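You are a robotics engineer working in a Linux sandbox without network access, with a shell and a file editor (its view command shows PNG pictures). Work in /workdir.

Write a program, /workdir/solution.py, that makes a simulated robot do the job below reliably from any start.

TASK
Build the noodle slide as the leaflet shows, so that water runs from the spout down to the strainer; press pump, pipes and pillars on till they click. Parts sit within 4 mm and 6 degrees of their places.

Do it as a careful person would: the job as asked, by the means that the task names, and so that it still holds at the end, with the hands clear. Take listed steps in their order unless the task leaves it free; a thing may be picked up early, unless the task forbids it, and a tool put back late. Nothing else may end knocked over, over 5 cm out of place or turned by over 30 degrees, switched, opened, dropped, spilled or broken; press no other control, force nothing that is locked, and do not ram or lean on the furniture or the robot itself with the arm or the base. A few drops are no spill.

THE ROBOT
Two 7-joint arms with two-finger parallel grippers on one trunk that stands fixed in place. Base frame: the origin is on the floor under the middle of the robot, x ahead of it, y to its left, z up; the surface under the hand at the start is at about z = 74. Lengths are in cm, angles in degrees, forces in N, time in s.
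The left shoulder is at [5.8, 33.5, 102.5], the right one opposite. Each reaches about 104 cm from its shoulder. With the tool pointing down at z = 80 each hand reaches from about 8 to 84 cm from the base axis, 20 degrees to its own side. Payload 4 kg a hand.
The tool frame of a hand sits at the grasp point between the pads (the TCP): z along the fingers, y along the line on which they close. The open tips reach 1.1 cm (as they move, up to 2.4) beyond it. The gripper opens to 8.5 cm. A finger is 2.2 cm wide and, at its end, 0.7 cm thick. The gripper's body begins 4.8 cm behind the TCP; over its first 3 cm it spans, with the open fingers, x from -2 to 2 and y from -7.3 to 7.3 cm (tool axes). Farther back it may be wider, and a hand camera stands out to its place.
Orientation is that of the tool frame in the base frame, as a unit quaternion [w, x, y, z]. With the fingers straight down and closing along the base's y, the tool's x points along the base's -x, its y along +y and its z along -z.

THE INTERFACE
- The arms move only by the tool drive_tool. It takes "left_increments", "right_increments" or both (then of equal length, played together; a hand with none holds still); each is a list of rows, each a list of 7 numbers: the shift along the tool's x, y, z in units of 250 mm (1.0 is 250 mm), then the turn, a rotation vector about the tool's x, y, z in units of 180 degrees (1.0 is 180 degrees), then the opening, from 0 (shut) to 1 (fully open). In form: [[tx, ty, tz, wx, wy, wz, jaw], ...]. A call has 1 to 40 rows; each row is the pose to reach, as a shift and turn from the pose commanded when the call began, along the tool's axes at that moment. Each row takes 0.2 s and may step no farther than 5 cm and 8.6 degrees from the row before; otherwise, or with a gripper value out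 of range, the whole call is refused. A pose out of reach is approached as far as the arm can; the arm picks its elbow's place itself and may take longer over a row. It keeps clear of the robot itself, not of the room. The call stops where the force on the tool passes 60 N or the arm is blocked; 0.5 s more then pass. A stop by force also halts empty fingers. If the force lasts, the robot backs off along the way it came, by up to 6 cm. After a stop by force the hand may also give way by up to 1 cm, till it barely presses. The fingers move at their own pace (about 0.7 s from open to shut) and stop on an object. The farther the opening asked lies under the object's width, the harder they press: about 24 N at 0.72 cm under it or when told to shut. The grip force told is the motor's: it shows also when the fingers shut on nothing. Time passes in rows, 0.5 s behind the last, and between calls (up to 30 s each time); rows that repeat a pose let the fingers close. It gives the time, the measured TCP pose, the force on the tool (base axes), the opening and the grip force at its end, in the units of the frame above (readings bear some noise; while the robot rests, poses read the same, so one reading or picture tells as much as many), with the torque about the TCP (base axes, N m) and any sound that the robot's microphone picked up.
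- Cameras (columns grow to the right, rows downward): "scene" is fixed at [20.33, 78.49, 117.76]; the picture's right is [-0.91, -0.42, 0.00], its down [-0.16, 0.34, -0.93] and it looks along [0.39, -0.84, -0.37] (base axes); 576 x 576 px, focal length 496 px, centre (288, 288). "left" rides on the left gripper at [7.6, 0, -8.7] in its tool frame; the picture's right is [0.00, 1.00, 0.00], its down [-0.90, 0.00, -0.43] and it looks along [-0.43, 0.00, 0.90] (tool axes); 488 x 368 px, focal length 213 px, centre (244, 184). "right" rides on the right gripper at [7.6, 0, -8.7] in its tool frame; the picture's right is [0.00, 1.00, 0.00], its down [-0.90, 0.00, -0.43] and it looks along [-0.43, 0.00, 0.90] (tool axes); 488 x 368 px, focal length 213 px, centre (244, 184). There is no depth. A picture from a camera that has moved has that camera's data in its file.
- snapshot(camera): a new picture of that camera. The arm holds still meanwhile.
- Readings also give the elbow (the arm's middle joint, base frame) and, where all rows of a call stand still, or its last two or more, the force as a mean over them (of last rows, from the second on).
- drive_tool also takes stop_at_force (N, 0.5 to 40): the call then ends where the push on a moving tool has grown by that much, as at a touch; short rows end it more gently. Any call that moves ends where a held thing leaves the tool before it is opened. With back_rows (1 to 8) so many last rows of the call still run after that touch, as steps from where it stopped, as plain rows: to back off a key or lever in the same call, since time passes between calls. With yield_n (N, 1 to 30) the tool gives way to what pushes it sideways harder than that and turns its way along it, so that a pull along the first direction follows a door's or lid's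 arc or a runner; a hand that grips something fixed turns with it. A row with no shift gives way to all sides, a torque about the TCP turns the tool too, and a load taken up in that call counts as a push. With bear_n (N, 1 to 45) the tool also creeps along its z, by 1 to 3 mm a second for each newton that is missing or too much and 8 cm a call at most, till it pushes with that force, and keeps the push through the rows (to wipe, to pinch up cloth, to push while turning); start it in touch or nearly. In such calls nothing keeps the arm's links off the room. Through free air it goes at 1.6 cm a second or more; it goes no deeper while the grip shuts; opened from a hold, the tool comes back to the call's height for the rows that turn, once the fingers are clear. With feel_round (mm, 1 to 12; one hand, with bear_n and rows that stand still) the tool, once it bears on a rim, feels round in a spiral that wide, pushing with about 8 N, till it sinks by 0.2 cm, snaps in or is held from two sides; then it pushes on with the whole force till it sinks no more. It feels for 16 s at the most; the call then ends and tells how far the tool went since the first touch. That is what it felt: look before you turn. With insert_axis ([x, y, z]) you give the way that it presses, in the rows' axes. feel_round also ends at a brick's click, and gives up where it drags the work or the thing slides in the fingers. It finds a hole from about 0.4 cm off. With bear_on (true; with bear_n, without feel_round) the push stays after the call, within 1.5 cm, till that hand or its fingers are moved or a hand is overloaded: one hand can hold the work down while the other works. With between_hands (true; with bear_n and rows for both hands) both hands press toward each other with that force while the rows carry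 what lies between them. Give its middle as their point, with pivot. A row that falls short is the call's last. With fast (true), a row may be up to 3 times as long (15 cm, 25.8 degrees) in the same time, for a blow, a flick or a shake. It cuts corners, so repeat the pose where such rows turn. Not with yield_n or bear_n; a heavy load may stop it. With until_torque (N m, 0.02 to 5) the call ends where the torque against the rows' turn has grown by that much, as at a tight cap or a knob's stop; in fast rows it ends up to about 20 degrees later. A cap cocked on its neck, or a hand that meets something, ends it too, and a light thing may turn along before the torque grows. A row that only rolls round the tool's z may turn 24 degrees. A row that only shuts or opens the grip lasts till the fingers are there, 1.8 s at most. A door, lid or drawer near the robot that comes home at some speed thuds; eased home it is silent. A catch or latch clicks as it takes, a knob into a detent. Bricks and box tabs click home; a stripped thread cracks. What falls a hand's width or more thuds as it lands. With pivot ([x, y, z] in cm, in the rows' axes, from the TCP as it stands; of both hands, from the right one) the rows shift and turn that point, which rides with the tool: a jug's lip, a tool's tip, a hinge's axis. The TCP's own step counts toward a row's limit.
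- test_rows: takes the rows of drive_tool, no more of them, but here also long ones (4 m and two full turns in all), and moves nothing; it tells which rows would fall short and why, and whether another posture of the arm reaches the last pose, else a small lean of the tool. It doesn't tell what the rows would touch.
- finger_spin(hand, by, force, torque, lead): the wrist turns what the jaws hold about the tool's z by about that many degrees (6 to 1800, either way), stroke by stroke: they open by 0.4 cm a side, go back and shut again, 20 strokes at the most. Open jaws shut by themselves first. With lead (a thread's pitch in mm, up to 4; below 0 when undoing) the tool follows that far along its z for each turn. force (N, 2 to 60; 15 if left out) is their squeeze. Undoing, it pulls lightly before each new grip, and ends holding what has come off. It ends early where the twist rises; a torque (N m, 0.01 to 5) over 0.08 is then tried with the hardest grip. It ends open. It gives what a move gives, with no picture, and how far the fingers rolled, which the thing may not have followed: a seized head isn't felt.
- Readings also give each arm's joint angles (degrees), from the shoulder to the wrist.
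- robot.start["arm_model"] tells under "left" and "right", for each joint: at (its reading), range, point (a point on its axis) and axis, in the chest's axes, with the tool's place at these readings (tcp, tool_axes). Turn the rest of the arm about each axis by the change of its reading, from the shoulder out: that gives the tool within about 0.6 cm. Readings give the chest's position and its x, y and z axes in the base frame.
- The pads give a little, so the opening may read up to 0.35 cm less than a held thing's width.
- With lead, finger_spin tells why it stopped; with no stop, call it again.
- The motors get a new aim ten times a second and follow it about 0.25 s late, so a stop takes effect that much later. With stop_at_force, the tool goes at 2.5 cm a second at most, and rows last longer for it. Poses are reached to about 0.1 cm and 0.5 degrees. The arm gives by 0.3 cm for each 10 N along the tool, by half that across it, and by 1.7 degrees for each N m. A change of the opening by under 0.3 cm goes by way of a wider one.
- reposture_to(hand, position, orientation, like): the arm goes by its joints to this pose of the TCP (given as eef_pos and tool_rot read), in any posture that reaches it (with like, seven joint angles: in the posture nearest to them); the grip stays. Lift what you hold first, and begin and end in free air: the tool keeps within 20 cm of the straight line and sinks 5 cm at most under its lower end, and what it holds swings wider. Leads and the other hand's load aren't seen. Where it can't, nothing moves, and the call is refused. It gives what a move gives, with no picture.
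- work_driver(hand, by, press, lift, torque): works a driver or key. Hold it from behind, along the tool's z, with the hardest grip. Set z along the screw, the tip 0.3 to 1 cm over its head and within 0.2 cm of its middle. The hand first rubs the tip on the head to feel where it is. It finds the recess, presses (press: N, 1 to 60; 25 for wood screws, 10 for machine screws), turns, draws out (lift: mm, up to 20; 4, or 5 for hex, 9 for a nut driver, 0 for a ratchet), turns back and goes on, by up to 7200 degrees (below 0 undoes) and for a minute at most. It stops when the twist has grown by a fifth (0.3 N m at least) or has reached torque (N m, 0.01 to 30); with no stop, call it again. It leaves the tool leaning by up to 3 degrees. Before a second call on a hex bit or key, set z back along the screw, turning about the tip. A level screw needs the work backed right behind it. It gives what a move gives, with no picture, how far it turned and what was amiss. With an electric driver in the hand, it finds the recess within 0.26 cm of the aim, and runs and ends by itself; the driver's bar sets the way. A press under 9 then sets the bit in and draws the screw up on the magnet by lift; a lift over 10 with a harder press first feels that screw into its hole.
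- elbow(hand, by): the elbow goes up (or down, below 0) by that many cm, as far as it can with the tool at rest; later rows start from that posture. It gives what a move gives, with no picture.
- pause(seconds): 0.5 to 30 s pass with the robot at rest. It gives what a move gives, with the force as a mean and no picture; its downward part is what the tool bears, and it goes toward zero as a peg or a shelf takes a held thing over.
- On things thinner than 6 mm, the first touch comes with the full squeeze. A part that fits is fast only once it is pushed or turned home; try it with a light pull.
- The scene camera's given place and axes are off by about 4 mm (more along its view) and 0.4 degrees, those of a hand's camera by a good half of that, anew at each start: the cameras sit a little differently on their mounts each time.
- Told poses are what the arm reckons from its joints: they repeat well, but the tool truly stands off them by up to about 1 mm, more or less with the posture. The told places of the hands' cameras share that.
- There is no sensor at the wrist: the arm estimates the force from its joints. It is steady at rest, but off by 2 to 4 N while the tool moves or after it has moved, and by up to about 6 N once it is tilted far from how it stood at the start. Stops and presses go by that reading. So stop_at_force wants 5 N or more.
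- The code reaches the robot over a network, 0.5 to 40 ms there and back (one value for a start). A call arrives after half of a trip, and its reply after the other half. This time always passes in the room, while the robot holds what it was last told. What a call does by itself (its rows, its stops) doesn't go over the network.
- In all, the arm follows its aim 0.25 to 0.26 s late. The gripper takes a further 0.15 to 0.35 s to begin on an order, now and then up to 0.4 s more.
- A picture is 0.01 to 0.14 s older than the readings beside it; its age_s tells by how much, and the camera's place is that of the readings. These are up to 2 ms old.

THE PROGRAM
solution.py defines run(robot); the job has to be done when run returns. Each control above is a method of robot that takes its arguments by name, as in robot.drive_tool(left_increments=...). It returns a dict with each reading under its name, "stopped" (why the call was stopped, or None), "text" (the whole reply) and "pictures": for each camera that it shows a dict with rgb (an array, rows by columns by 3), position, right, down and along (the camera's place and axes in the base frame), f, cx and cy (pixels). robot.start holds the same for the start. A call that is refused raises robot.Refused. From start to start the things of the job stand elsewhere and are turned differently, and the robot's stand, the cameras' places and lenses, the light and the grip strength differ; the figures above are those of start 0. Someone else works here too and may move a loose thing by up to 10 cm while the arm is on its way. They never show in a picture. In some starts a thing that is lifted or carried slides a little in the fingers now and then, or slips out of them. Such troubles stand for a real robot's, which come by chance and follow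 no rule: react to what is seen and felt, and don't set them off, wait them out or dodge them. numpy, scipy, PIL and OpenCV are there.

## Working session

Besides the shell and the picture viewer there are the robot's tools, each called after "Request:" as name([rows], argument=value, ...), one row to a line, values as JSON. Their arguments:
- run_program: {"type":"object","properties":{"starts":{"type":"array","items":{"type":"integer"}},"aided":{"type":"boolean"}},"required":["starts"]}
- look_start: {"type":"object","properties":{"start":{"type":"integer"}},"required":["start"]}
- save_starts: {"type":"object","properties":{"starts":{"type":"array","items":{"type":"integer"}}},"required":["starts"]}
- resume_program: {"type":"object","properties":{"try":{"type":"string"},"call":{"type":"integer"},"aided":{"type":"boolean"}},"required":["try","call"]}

Start 0 reads:
t: 0.0
left_eef_pos: [41.53, 19.63, 107.69]
left_tool_rot: [0.0, 0.0, 1.0, -0.001]
left_force: [0.0, 0.0, 0.0]
left_wrist_torque: [0.0, 0.0, 0.0]
left_grip_width: 8.52
left_grip_force: 0.0
left_joint angles: [-27.2, 20.1, -66.1, 88.8, 18.4, 83.1, 140.2]
left_elbow: [18.0, 40.19, 142.2]
right_eef_pos: [51.46, -17.5, 104.0]
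right_tool_rot: [-0.001, 0.001, 1.0, 0.0]
right_force: [0.0, 0.0, 0.0]
right_wrist_torque: [0.0, 0.0, 0.0]
right_grip_width: 8.52
right_grip_force: 0.1
right_joint angles: [-8.2, 31.1, -46.8, 75.6, 22.3, 82.7, 142.8]
right_elbow: [27.0, -36.81, 138.8]
chest position: [0.0, 0.0, 102.48]
chest axes: [[1.0, -0.0002, 0.0], [0.0002, 1.0, 0.0], [0.0, 0.0, 1.0]]
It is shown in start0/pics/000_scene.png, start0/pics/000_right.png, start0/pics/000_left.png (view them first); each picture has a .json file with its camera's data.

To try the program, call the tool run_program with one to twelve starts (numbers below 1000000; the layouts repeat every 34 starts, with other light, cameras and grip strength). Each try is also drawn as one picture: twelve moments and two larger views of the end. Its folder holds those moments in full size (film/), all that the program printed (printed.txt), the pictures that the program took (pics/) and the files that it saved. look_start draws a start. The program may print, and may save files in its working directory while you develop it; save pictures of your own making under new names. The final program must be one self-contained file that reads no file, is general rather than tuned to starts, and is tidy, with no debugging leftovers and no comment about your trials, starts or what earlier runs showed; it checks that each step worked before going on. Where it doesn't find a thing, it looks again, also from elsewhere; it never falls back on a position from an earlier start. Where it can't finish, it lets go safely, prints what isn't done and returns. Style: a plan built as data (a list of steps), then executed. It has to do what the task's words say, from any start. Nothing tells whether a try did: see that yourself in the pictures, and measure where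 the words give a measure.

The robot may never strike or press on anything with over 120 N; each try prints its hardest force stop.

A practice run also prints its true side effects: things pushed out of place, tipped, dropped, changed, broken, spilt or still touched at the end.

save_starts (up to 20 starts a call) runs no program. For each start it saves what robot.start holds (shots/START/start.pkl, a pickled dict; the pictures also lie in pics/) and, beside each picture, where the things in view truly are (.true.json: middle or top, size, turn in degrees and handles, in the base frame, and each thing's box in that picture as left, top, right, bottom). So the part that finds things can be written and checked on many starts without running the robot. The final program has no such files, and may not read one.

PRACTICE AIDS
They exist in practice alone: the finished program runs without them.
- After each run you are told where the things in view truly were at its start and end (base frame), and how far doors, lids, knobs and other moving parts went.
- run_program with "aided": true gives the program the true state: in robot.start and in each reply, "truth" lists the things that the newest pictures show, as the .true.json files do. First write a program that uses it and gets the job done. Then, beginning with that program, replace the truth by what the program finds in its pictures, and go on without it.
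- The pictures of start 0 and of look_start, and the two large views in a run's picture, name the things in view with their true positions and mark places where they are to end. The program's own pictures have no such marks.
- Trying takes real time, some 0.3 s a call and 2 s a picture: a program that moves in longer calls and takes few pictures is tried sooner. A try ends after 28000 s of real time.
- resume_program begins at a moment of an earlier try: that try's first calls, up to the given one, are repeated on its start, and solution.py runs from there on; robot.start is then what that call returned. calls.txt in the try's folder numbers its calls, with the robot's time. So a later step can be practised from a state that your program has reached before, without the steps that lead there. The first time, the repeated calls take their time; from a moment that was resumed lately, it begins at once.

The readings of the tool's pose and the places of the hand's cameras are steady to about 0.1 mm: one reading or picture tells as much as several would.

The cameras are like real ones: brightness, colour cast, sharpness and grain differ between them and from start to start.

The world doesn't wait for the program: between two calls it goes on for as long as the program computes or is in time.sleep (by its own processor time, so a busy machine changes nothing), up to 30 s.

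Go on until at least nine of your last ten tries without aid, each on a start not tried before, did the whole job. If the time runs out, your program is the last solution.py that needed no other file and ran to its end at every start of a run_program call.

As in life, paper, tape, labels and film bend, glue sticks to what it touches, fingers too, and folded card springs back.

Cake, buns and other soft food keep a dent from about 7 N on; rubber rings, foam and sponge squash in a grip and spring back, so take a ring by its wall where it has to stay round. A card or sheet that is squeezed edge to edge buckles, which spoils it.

```bash
cd /workdir; ls -laR . | head -50; cat start0/pics/*.json; nproc; free -g; python3 -V; pip list 2>/dev/null
```

```text
.:
total 16
drwxr-xr-x  4 agent agent 4096 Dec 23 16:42 .
drwxr-xr-x 22 root  root  4096 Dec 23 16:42 ..
drwxr-xr-x  2 agent agent 4096 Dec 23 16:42 pics
drwxr-xr-x  3 agent agent 4096 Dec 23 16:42 start0

./pics:
total 8
drwxr-xr-x 2 agent agent 4096 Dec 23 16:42 .
drwxr-xr-x 4 agent agent 4096 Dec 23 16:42 ..

./start0:
total 12
drwxr-xr-x 3 agent agent 4096 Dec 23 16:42 .
drwxr-xr-x 4 agent agent 4096 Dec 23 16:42 ..
drwxr-xr-x 2 agent agent 4096 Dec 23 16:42 pics

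./start0/pics:
total 1076
drwxr-xr-x 2 agent agent   4096 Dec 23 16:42 .
drwxr-xr-x 3 agent agent   4096 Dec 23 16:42 ..
-rw-r--r-- 1 agent agent    193 Jan  1  1970 000_left.json
-rw-r--r-- 1 agent agent 278168 Jan  1  1970 000_left.png
-rw-r--r-- 1 agent agent    194 Jan  1  1970 000_right.json
-rw-r--r-- 1 agent agent 266704 Jan  1  1970 000_right.png
-rw-r--r-- 1 agent agent    197 Jan  1  1970 000_scene.json
-rw-r--r-- 1 agent agent 532151 Jan  1  1970 000_scene.png
{"position": [33.96, 19.65, 116.44], "right": [-0.0007, 1.0, -0.0005], "down": [0.903, 0.0009, 0.4297], "along": [0.4297, -0.0001, -0.903], "f": 212.7, "cx": 244.0, "cy": 184.0, "age_s": 0.043}{"position": [43.94, -17.48, 112.64], "right": [0.0002, 1.0, 0.0004], "down": [0.9039, -0.0004, 0.4277], "along": [0.4277, 0.0003, -0.9039], "f": 212.7, "cx": 244.0, "cy": 184.0, "age_s": 0.021}{"position": [20.33, 78.49, 117.76], "right": [-0.9058, -0.4237, 0.0], "down": [-0.1577, 0.3371, -0.9282], "along": [0.3933, -0.8407, -0.3722], "f": 496.3, "cx": 288.0, "cy": 288.0, "age_s": 0.039}2
               total        used        free      shared  buff/cache   available
Mem:               3           0           3           0           0           3
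Swap:              0           0           0
Python 3.13.15
```

View /workdir/start0/pics/000_scene.png

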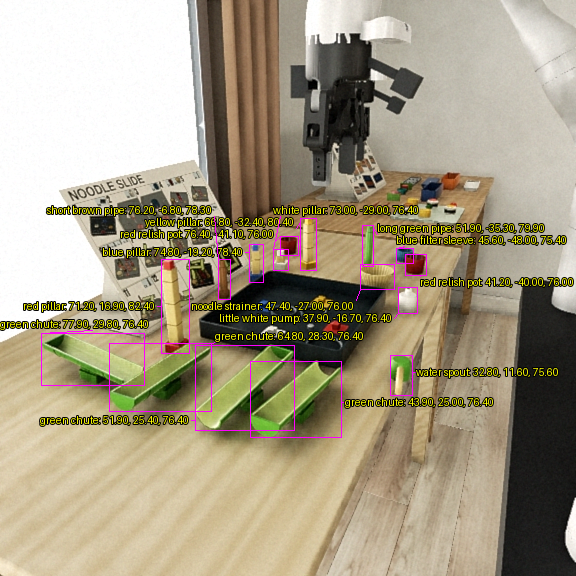

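View /workdir/start0/pics/000_right.png

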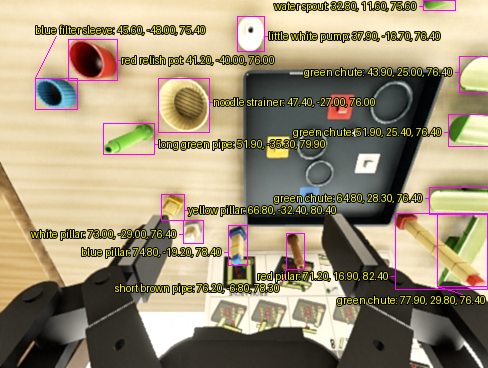

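View /workdir/start0/pics/000_left.png

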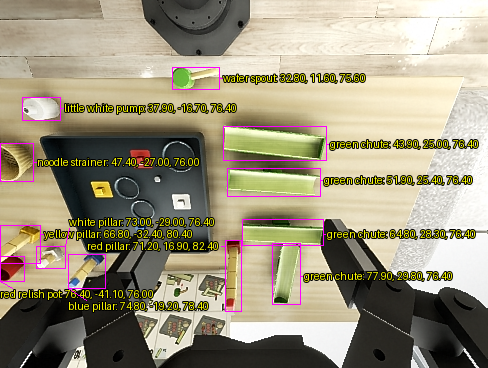

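Request:
save_starts(starts=[0,1,2,3,4,5,6,7,8,9,10,11,12,13,14,15,16,17,18,19])

```text
shots/0: start.pkl, pics/000_scene.true.json, pics/000_right.true.json, pics/000_left.true.json
shots/1: start.pkl, pics/000_scene.true.json, pics/000_right.true.json, pics/000_left.true.json
shots/2: start.pkl, pics/000_scene.true.json, pics/000_right.true.json, pics/000_left.true.json
shots/3: start.pkl, pics/000_scene.true.json, pics/000_right.true.json, pics/000_left.true.json
shots/4: start.pkl, pics/000_scene.true.json, pics/000_right.true.json, pics/000_left.true.json
shots/5: start.pkl, pics/000_scene.true.json, pics/000_right.true.json, pics/000_left.true.json
shots/6: start.pkl, pics/000_scene.true.json, pics/000_right.true.json, pics/000_left.true.json
shots/7: start.pkl, pics/000_scene.true.json, pics/000_right.true.json, pics/000_left.true.json
shots/8: start.pkl, pics/000_scene.true.json, pics/000_right.true.json, pics/000_left.true.json
shots/9: start.pkl, pics/000_scene.true.json, pics/000_right.true.json, pics/000_left.true.json
shots/10: start.pkl, pics/000_scene.true.json, pics/000_right.true.json, pics/000_left.true.json
shots/11: start.pkl, pics/000_scene.true.json, pics/000_right.true.json, pics/000_left.true.json
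shots/12: start.pkl, pics/000_scene.true.json, pics/000_right.true.json, pics/000_left.true.json
shots/13: start.pkl, pics/000_scene.true.json, pics/000_right.true.json, pics/000_left.true.json
shots/14: start.pkl, pics/000_scene.true.json, pics/000_right.true.json, pics/000_left.true.json
shots/15: start.pkl, pics/000_scene.true.json, pics/000_right.true.json, pics/000_left.true.json
shots/16: start.pkl, pics/000_scene.true.json, pics/000_right.true.json, pics/000_left.true.json
shots/17: start.pkl, pics/000_scene.true.json, pics/000_right.true.json, pics/000_left.true.json
shots/18: start.pkl, pics/000_scene.true.json, pics/000_right.true.json, pics/000_left.true.json
shots/19: start.pkl, pics/000_scene.true.json, pics/000_right.true.json, pics/000_left.true.json
```

Request:
look_start(start=1)

```text
t: 0.0
left_eef_pos: [45.16, 8.32, 107.1]
left_tool_rot: [-0.001, 0.001, 1.0, 0.0]
left_force: [0.0, 0.0, 0.0]
left_wrist_torque: [0.0, 0.0, 0.0]
left_grip_width: 8.51
left_grip_force: 0.1
left_joint angles: [19.1, 22.5, -20.2, 75.1, 7.6, 83.7, 141.4]
left_elbow: [21.2, 28.32, 141.38]
right_eef_pos: [48.93, -39.25, 100.37]
right_tool_rot: [0.001, 0.0, 1.0, 0.0]
right_force: [0.0, 0.0, 0.0]
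right_wrist_torque: [0.0, 0.0, 0.0]
right_grip_width: 8.51
right_grip_force: 0.0
right_joint angles: [26.7, 24.0, 51.2, 92.4, -19.4, 72.9, -152.2]
right_elbow: [22.01, -25.8, 140.69]
chest position: [-0.0, -0.0, 102.46]
chest axes: [[1.0, 0.0, 0.0], [0.0, 1.0, 0.0], [0.0, 0.0, 1.0]]
pictures: runs/002_start1/pics/000_scene.png, runs/002_start1/pics/000_right.png, runs/002_start1/pics/000_left.png
```

```bash
cd /workdir; ls -la shots/0 shots/0/pics runs/*; python3 -c "
import json,pickle
for c in ['scene','right','left']:
    d=json.load(open(f'shots/0/pics/000_{c}.true.json'))
    print(c, type(d))
    if isinstance(d,dict):
        for k,v in d.items(): print(k,v)
    else:
        for v in d: print(v)
s=pickle.load(open('shots/0/start.pkl','rb'))
for k,v in s.items():
    if k!='pictures': print(k,repr(v)[:2500])
"; python3 -c "import cv2,scipy,numpy,PIL;print(cv2.__version__,scipy.__version__,numpy.__version__,PIL.__version__)"; python3 -c "import matplotlib" ; python3 -c "import torch"; which gcc g++
```

```text
runs/002_start1:
total 12
drwxr-xr-x 3 agent agent 4096 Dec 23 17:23 .
drwxr-xr-x 3 agent agent 4096 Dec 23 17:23 ..
drwxr-xr-x 2 agent agent 4096 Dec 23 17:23 pics

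shots/0:
total 2044
drwxr-xr-x  3 agent agent    4096 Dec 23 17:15 .
drwxr-xr-x 22 agent agent    4096 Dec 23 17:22 ..
drwxr-xr-x  2 agent agent    4096 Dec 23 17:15 pics
-rw-r--r--  1 agent agent 2077471 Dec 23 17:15 start.pkl

shots/0/pics:
total 1072
drwxr-xr-x 2 agent agent   4096 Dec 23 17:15 .
drwxr-xr-x 3 agent agent   4096 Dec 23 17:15 ..
-rw-r--r-- 1 agent agent    193 Jan  1  1970 000_left.json
-rw-r--r-- 1 agent agent 266366 Jan  1  1970 000_left.png
-rw-r--r-- 1 agent agent   2532 Jan  1  1970 000_left.true.json
-rw-r--r-- 1 agent agent    194 Jan  1  1970 000_right.json
-rw-r--r-- 1 agent agent 246159 Jan  1  1970 000_right.png
-rw-r--r-- 1 agent agent   2622 Jan  1  1970 000_right.true.json
-rw-r--r-- 1 agent agent    197 Jan  1  1970 000_scene.json
-rw-r--r-- 1 agent agent 542332 Jan  1  1970 000_scene.png
-rw-r--r-- 1 agent agent   2664 Jan  1  1970 000_scene.true.json
scene <class 'dict'>
time_s 0.0
things [{'name': 'green chute', 'centre': [43.9, 25.0, 76.4], 'size': [18.3, 4.5, 4.8], 'yaw': -95.0, 'tilt': 0, 'foot_top_z': [74.0, 78.8], 'box': [250, 361, 341, 437]}, {'name': 'green chute', 'centre': [51.9, 25.4, 76.4], 'size': [18.3, 4.5, 4.8], 'yaw': 83.0, 'tilt': 0, 'foot_top_z': [74.0, 78.8], 'box': [195, 345, 294, 430]}, {'name': 'green chute', 'centre': [64.8, 28.3, 76.4], 'size': [18.3, 4.5, 4.8], 'yaw': -90.0, 'tilt': 0, 'foot_top_z': [74.0, 78.8], 'box': [109, 343, 211, 411]}, {'name': 'green chute', 'centre': [77.9, 29.8, 76.4], 'size': [18.3, 4.5, 4.8], 'yaw': 175.0, 'tilt': 0, 'foot_top_z': [74.0, 78.8], 'box': [41, 333, 144, 385]}, {'name': 'blue filter sleeve', 'centre': [45.6, -48.0, 75.4], 'size': [4.4, 4.4, 2.8], 'yaw': 57.0, 'tilt': 0, 'foot_top_z': [74.0, 76.8], 'box': [396, 248, 413, 263]}, {'name': 'water spout', 'centre': [32.8, 11.6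, 75.6], 'size': [7.9, 3.2, 3.2], 'yaw': 100.0, 'tilt': 0, 'foot_top_z': [74.0, 77.2], 'box': [390, 355, 412, 395]}, {'name': 'noodle strainer', 'centre': [47.4, -27.0, 76.0], 'size': [7.8, 7.8, 4.0], 'yaw': 156.0, 'tilt': 0, 'foot_top_z': [74.0, 78.0], 'box': [360, 264, 394, 289]}, {'name': 'red relish pot', 'centre': [76.4, -41.1, 76.0], 'size': [5.0, 5.0, 4.0], 'yaw': 156.0, 'tilt': 0, 'foot_top_z': [74.0, 78.0], 'box': [280, 236, 298, 255]}, {'name': 'red relish pot', 'centre': [41.2, -40.0, 76.0], 'size': [5.0, 5.0, 4.0], 'yaw': -26.0, 'tilt': 0, 'foot_top_z': [74.0, 78.0], 'box': [405, 254, 426, 275]}, {'name': 'red pillar', 'centre': [71.2, 16.9, 82.4], 'size': [3.2, 3.2, 16.8], 'yaw': -177.0, 'tilt': 0, 'foot_top_z': [74.0, 90.8], 'box': [161, 259, 189, 353]}, {'name': 'yellow pillar', 'centre': [66.8, -32.4, 80.4], 'size': [3.2, 3.2, 12.8], 'yaw': 148.0, 'tilt': 0, 'foot_top_z': [74.0, 86.8], 'box': [300, 218, 316, 270]}, {'name': 'blue pillar', 'centre': [74.8, -19.2, 78.4], 'size': [3.2, 3.2, 8.8], 'yaw': 27.0, 'tilt': 0, 'foot_top_z': [74.0, 82.8], 'box': [249, 244, 263, 282]}, {'name': 'white pillar', 'centre': [73.0, -29.0, 76.4], 'size': [3.2, 3.2, 4.8], 'yaw': 11.0, 'tilt': 0, 'foot_top_z': [74.0, 78.8], 'box': [273, 249, 288, 270]}, {'name': 'little white pump', 'centre': [37.9, -16.7, 76.4], 'size': [3.6, 3.6, 4.8], 'yaw': 70.0, 'tilt': 0, 'foot_top_z': [74.0, 78.8], 'box': [398, 287, 417, 313]}, {'name': 'long green pipe', 'centre': [51.9, -35.3, 79.9], 'size': [2.7, 2.7, 11.8], 'yaw': -97.0, 'tilt': 0, 'foot_top_z': [74.0, 85.8], 'box': [362, 225, 373, 266]}, {'name': 'short brown pipe', 'centre': [76.2, -6.8, 78.3], 'size': [2.7, 2.7, 8.6], 'yaw': -81.0, 'tilt': 0, 'foot_top_z': [74.0, 82.6], 'box': [218, 259, 230, 299]}]
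right <class 'dict'>
time_s 0.0
things [{'name': 'green chute', 'centre': [43.9, 25.0, 76.4], 'size': [18.3, 4.5, 4.8], 'yaw': -95.0, 'tilt': 0, 'foot_top_z': [74.0, 78.8], 'box': [459, 56, 488, 92]}, {'name': 'green chute', 'centre': [51.9, 25.4, 76.4], 'size': [18.3, 4.5, 4.8], 'yaw': 83.0, 'tilt': 0, 'foot_top_z': [74.0, 78.8], 'box': [448, 114, 488, 146]}, {'name': 'green chute', 'centre': [64.8, 28.3, 76.4], 'size': [18.3, 4.5, 4.8], 'yaw': -90.0, 'tilt': 0, 'foot_top_z': [74.0, 78.8], 'box': [429, 187, 488, 214]}, {'name': 'green chute', 'centre': [77.9, 29.8, 76.4], 'size': [18.3, 4.5, 4.8], 'yaw': 175.0, 'tilt': 0, 'foot_top_z': [74.0, 78.8], 'box': [437, 214, 488, 286]}, {'name': 'blue filter sleeve', 'centre': [45.6, -48.0, 75.4], 'size': [4.4, 4.4, 2.8], 'yaw': 57.0, 'tilt': 0, 'foot_top_z': [74.0, 76.8], 'box': [35, 78, 77, 109]}, {'name': 'water spout', 'centre': [32.8, 11.6, 75.6], 'size': [7.9, 3.2, 3.2], 'yaw': 100.0, 'tilt': 0, 'foot_top_z': [74.0, 77.2], 'box': [423, 0, 455, 10]}, {'name': 'noodle strainer', 'centre': [47.4, -27.0, 76.0], 'size': [7.8, 7.8, 4.0], 'yaw': 156.0, 'tilt': 0, 'foot_top_z': [74.0, 78.0], 'box': [158, 78, 209, 132]}, {'name': 'red relish pot', 'centre': [76.4, -41.1, 76.0], 'size': [5.0, 5.0, 4.0], 'yaw': 156.0, 'tilt': 0, 'foot_top_z': [74.0, 78.0]}, {'name': 'red relish pot', 'centre': [41.2, -40.0, 76.0], 'size': [5.0, 5.0, 4.0], 'yaw': -26.0, 'tilt': 0, 'foot_top_z': [74.0, 78.0], 'box': [68, 39, 117, 80]}, {'name': 'red pillar', 'centre': [71.2, 16.9, 82.4], 'size': [3.2, 3.2, 16.8], 'yaw': -177.0, 'tilt': 0, 'foot_top_z': [74.0, 90.8], 'box': [395, 213, 487, 289]}, {'name': 'yellow pillar', 'centre': [66.8, -32.4, 80.4], 'size': [3.2, 3.2, 12.8], 'yaw': 148.0, 'tilt': 0, 'foot_top_z': [74.0, 86.8], 'box': [161, 194, 184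, 220]}, {'name': 'blue pillar', 'centre': [74.8, -19.2, 78.4], 'size': [3.2, 3.2, 8.8], 'yaw': 27.0, 'tilt': 0, 'foot_top_z': [74.0, 82.8], 'box': [228, 225, 247, 265]}, {'name': 'white pillar', 'centre': [73.0, -29.0, 76.4], 'size': [3.2, 3.2, 4.8], 'yaw': 11.0, 'tilt': 0, 'foot_top_z': [74.0, 78.8], 'box': [183, 220, 203, 243]}, {'name': 'little white pump', 'centre': [37.9, -16.7, 76.4], 'size': [3.6, 3.6, 4.8], 'yaw': 70.0, 'tilt': 0, 'foot_top_z': [74.0, 78.8], 'box': [237, 16, 264, 51]}, {'name': 'long green pipe', 'centre': [51.9, -35.3, 79.9], 'size': [2.7, 2.7, 11.8], 'yaw': -97.0, 'tilt': 0, 'foot_top_z': [74.0, 85.8], 'box': [103, 123, 154, 154]}, {'name': 'short brown pipe', 'centre': [76.2, -6.8, 78.3], 'size': [2.7, 2.7, 8.6], 'yaw': -81.0, 'tilt': 0, 'foot_top_z': [74.0, 82.6], 'box': [286, 233, 304, 269]}]
left <class 'dict'>
time_s 0.0
things [{'name': 'green chute', 'centre': [43.9, 25.0, 76.4], 'size': [18.3, 4.5, 4.8], 'yaw': -95.0, 'tilt': 0, 'foot_top_z': [74.0, 78.8], 'box': [223, 126, 326, 160]}, {'name': 'green chute', 'centre': [51.9, 25.4, 76.4], 'size': [18.3, 4.5, 4.8], 'yaw': 83.0, 'tilt': 0, 'foot_top_z': [74.0, 78.8], 'box': [227, 168, 320, 196]}, {'name': 'green chute', 'centre': [64.8, 28.3, 76.4], 'size': [18.3, 4.5, 4.8], 'yaw': -90.0, 'tilt': 0, 'foot_top_z': [74.0, 78.8], 'box': [242, 219, 323, 245]}, {'name': 'green chute', 'centre': [77.9, 29.8, 76.4], 'size': [18.3, 4.5, 4.8], 'yaw': 175.0, 'tilt': 0, 'foot_top_z': [74.0, 78.8], 'box': [272, 243, 300, 304]}, {'name': 'blue filter sleeve', 'centre': [45.6, -48.0, 75.4], 'size': [4.4, 4.4, 2.8], 'yaw': 57.0, 'tilt': 0, 'foot_top_z': [74.0, 76.8]}, {'name': 'water spout', 'centre': [32.8, 11.6, 75.6], 'size': [7.9, 3.2, 3.2], 'yaw': 100.0, 'tilt': 0, 'foot_top_z': [74.0, 77.2], 'box':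 [172, 67, 219, 89]}, {'name': 'noodle strainer', 'centre': [47.4, -27.0, 76.0], 'size': [7.8, 7.8, 4.0], 'yaw': 156.0, 'tilt': 0, 'foot_top_z': [74.0, 78.0], 'box': [0, 143, 33, 181]}, {'name': 'red relish pot', 'centre': [76.4, -41.1, 76.0], 'size': [5.0, 5.0, 4.0], 'yaw': 156.0, 'tilt': 0, 'foot_top_z': [74.0, 78.0], 'box': [0, 256, 24, 281]}, {'name': 'red relish pot', 'centre': [41.2, -40.0, 76.0], 'size': [5.0, 5.0, 4.0], 'yaw': -26.0, 'tilt': 0, 'foot_top_z': [74.0, 78.0]}, {'name': 'red pillar', 'centre': [71.2, 16.9, 82.4], 'size': [3.2, 3.2, 16.8], 'yaw': -177.0, 'tilt': 0, 'foot_top_z': [74.0, 90.8], 'box': [225, 240, 241, 311]}, {'name': 'yellow pillar', 'centre': [66.8, -32.4, 80.4], 'size': [3.2, 3.2, 12.8], 'yaw': 148.0, 'tilt': 0, 'foot_top_z': [74.0, 86.8], 'box': [0, 225, 40, 263]}, {'name': 'blue pillar', 'centre': [74.8, -19.2, 78.4], 'size': [3.2, 3.2, 8.8], 'yaw': 27.0, 'tilt': 0, 'foot_top_z': [74.0, 82.8], 'box': [68, 254, 105, 288]}, {'name': 'white pillar', 'centre': [73.0, -29.0, 76.4], 'size': [3.2, 3.2, 4.8], 'yaw': 11.0, 'tilt': 0, 'foot_top_z': [74.0, 78.8], 'box': [36, 246, 65, 268]}, {'name': 'little white pump', 'centre': [37.9, -16.7, 76.4], 'size': [3.6, 3.6, 4.8], 'yaw': 70.0, 'tilt': 0, 'foot_top_z': [74.0, 78.8], 'box': [22, 97, 60, 120]}, {'name': 'long green pipe', 'centre': [51.9, -35.3, 79.9], 'size': [2.7, 2.7, 11.8], 'yaw': -97.0, 'tilt': 0, 'foot_top_z': [74.0, 85.8]}, {'name': 'short brown pipe', 'centre': [76.2, -6.8, 78.3], 'size': [2.7, 2.7, 8.6], 'yaw': -81.0, 'tilt': 0, 'foot_top_z': [74.0, 82.6]}]
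stopped None
text 't: 0.0\nleft_eef_pos: [41.53, 19.63, 107.69]\nleft_tool_rot: [0.0, 0.0, 1.0, -0.001]\nleft_force: [0.0, 0.0, 0.0]\nleft_wrist_torque: [0.0, 0.0, 0.0]\nleft_grip_width: 8.52\nleft_grip_force: 0.0\nleft_joint angles: [-27.2, 20.1, -66.1, 88.8, 18.4, 83.1, 140.2]\nleft_elbow: [18.0, 40.19, 142.2]\nright_eef_pos: [51.46, -17.5, 104.0]\nright_tool_rot: [-0.001, 0.001, 1.0, 0.0]\nright_force: [0.0, 0.0, 0.0]\nright_wrist_torque: [0.0, 0.0, 0.0]\nright_grip_width: 8.52\nright_grip_force: 0.1\nright_joint angles: [-8.2, 31.1, -46.8, 75.6, 22.3, 82.7, 142.8]\nright_elbow: [27.0, -36.81, 138.8]\nchest position: [0.0, 0.0, 102.48]\nchest axes: [[1.0, -0.0002, 0.0], [0.0002, 1.0, 0.0], [0.0, 0.0, 1.0]]'
t 0.0
left_eef_pos [41.53, 19.63, 107.69]
left_tool_rot [0.0, 0.0, 1.0, -0.001]
left_force [0.0, 0.0, 0.0]
left_wrist_torque [0.0, 0.0, 0.0]
left_grip_width 8.52
left_grip_force 0.0
left_joint angles [-27.2, 20.1, -66.1, 88.8, 18.4, 83.1, 140.2]
left_elbow [18.0, 40.19, 142.2]
right_eef_pos [51.46, -17.5, 104.0]
right_tool_rot [-0.001, 0.001, 1.0, 0.0]
right_force [0.0, 0.0, 0.0]
right_wrist_torque [0.0, 0.0, 0.0]
right_grip_width 8.52
right_grip_force 0.1
right_joint angles [-8.2, 31.1, -46.8, 75.6, 22.3, 82.7, 142.8]
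right_elbow [27.0, -36.81, 138.8]
chest position [0.0, 0.0, 102.48]
chest axes [[1.0, -0.0002, 0.0], [0.0002, 1.0, 0.0], [0.0, 0.0, 1.0]]
arm_model {'left': {'at': [-27.18, 20.08, -66.1, 88.8, 18.4, 83.07, 140.2], 'range': [[-175.0, 175.0], [-126.0, 126.0], [-175.0, 175.0], [2.0, 145.0], [-175.0, 175.0], [-117.0, 117.0], [-175.0, 175.0]], 'point': [[6.0, 33.0, -12.84], [5.75, 33.48, 0.0], [11.89, 37.35, 19.76], [17.95, 40.17, 39.72], [33.47, 26.43, 37.43], [41.53, 19.68, 36.17], [41.53, 19.64, 19.42]], 'axis': [[0.0, 0.0, -1.0], [-0.4568, 0.8895, 0.0], [0.3054, 0.1569, 0.9392], [0.5787, 0.7527, -0.3139], [0.7624, -0.636, -0.1193], [0.6405, 0.7679, -0.0005], [0.0007, -0.0012, -1.0]], 'slides': [False, False, False, False, False, False, False], 'tcp': [41.54, 19.63, 5.22], 'tool_axes': [[-1.0, 0.0006, -0.0007], [0.0006, 1.0, -0.0012], [0.0007, -0.0012, -1.0]]}, 'right': {'at': [-8.24, 31.08, -46.76, 75.56, 22.26, 82.67, 142.82], 'range': [[-175.0, 175.0], [-126.0, 126.0], [-175.0, 175.0], [2.0, 145.0], [-175.0, 175.0], [-117.0, 117.0], [-175.0, 175.0]], 'point': [[6.0, -33.0, -12.84], [5.92, -33.53, 0.0], [16.58, -35.72, 18.02], [27.0, -36.79, 36.27], [43.15, -23.83, 33.83], [51.52, -17.47, 32.46], [51.48, -17.47, 15.72]], 'axis': [[0.0, 0.0, 1.0], [0.1433, 0.9897, 0.0], [-0.511, 0.074, -0.8564], [-0.5193, 0.7674, 0.3761], [-0.7908, -0.5983, 0.1289], [-0.6033, 0.7975, 0.0006], [0.0015, 0.0004, 1.0]], 'slides': [False, False, False, False, False, False, False], 'tcp': [51.46, -17.47, 1.51], 'tool_axes': [[-1.0, 0.0012, 0.0015], [0.0012, 1.0, -0.0004], [-0.0015, -0.0004, -1.0]]}}
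4.12.0 1.16.1 2.3.5 12.3.0Traceback (most recent call last):
  File "<string>", line 1, in <module>
    import matplotlib
ModuleNotFoundError: No module named 'matplotlib'
Traceback (most recent call last):
  File "<string>", line 1, in <module>
    import torch
ModuleNotFoundError: No module named 'torch'
which: no gcc in (/usr/local/sbin:/usr/local/bin:/usr/sbin:/usr/bin:/sbin:/bin)
which: no g++ in (/usr/local/sbin:/usr/local/bin:/usr/sbin:/usr/bin:/sbin:/bin)
```

View /workdir/runs/002_start1/pics/000_scene.png

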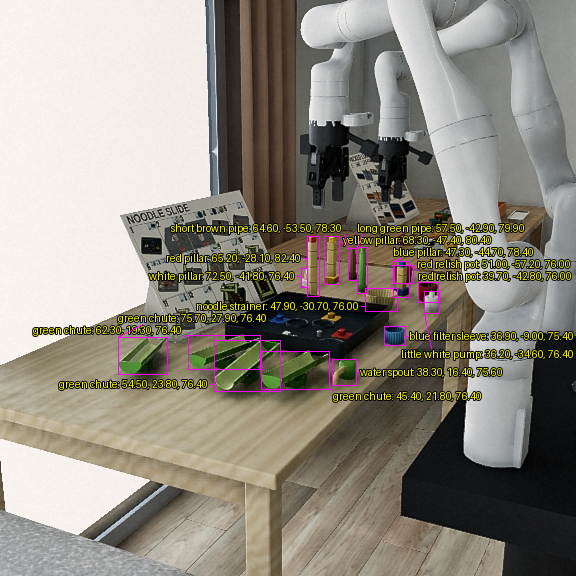

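```bash
cd /workdir; mkdir -p v; cat > mont.py <<'E'
import sys
from PIL import Image, ImageDraw
def mont(files,out,cols,scale=1,crop=None,labels=None):
    ims=[Image.open(f).convert('RGB') if isinstance(f,str) else Image.fromarray(f) for f in files]
    if crop: ims=[i.crop(crop) for i in ims]
    ims=[i.resize((int(i.width*scale),int(i.height*scale)),Image.LANCZOS) for i in ims]
    w=max(i.width for i in ims);h=max(i.height for i in ims)
    rows=(len(ims)+cols-1)//cols
    M=Image.new('RGB',(w*cols,h*rows))
    for k,i in enumerate(ims):
        if labels: ImageDraw.Draw(i).text((3,3),str(labels[k]),fill=(255,0,255))
        M.paste(i,((k%cols)*w,(k//cols)*h))
    M.save(out)
E
python3 -c "
from mont import *
mont([f'shots/{i}/pics/000_scene.png' for i in range(9)],'v/a.png',3,labels=range(9))
mont([f'shots/{i}/pics/000_{c}.png' for i in range(6) for c in ['right','left']],'v/b.png',4)
"
```

```text
(no output)
```

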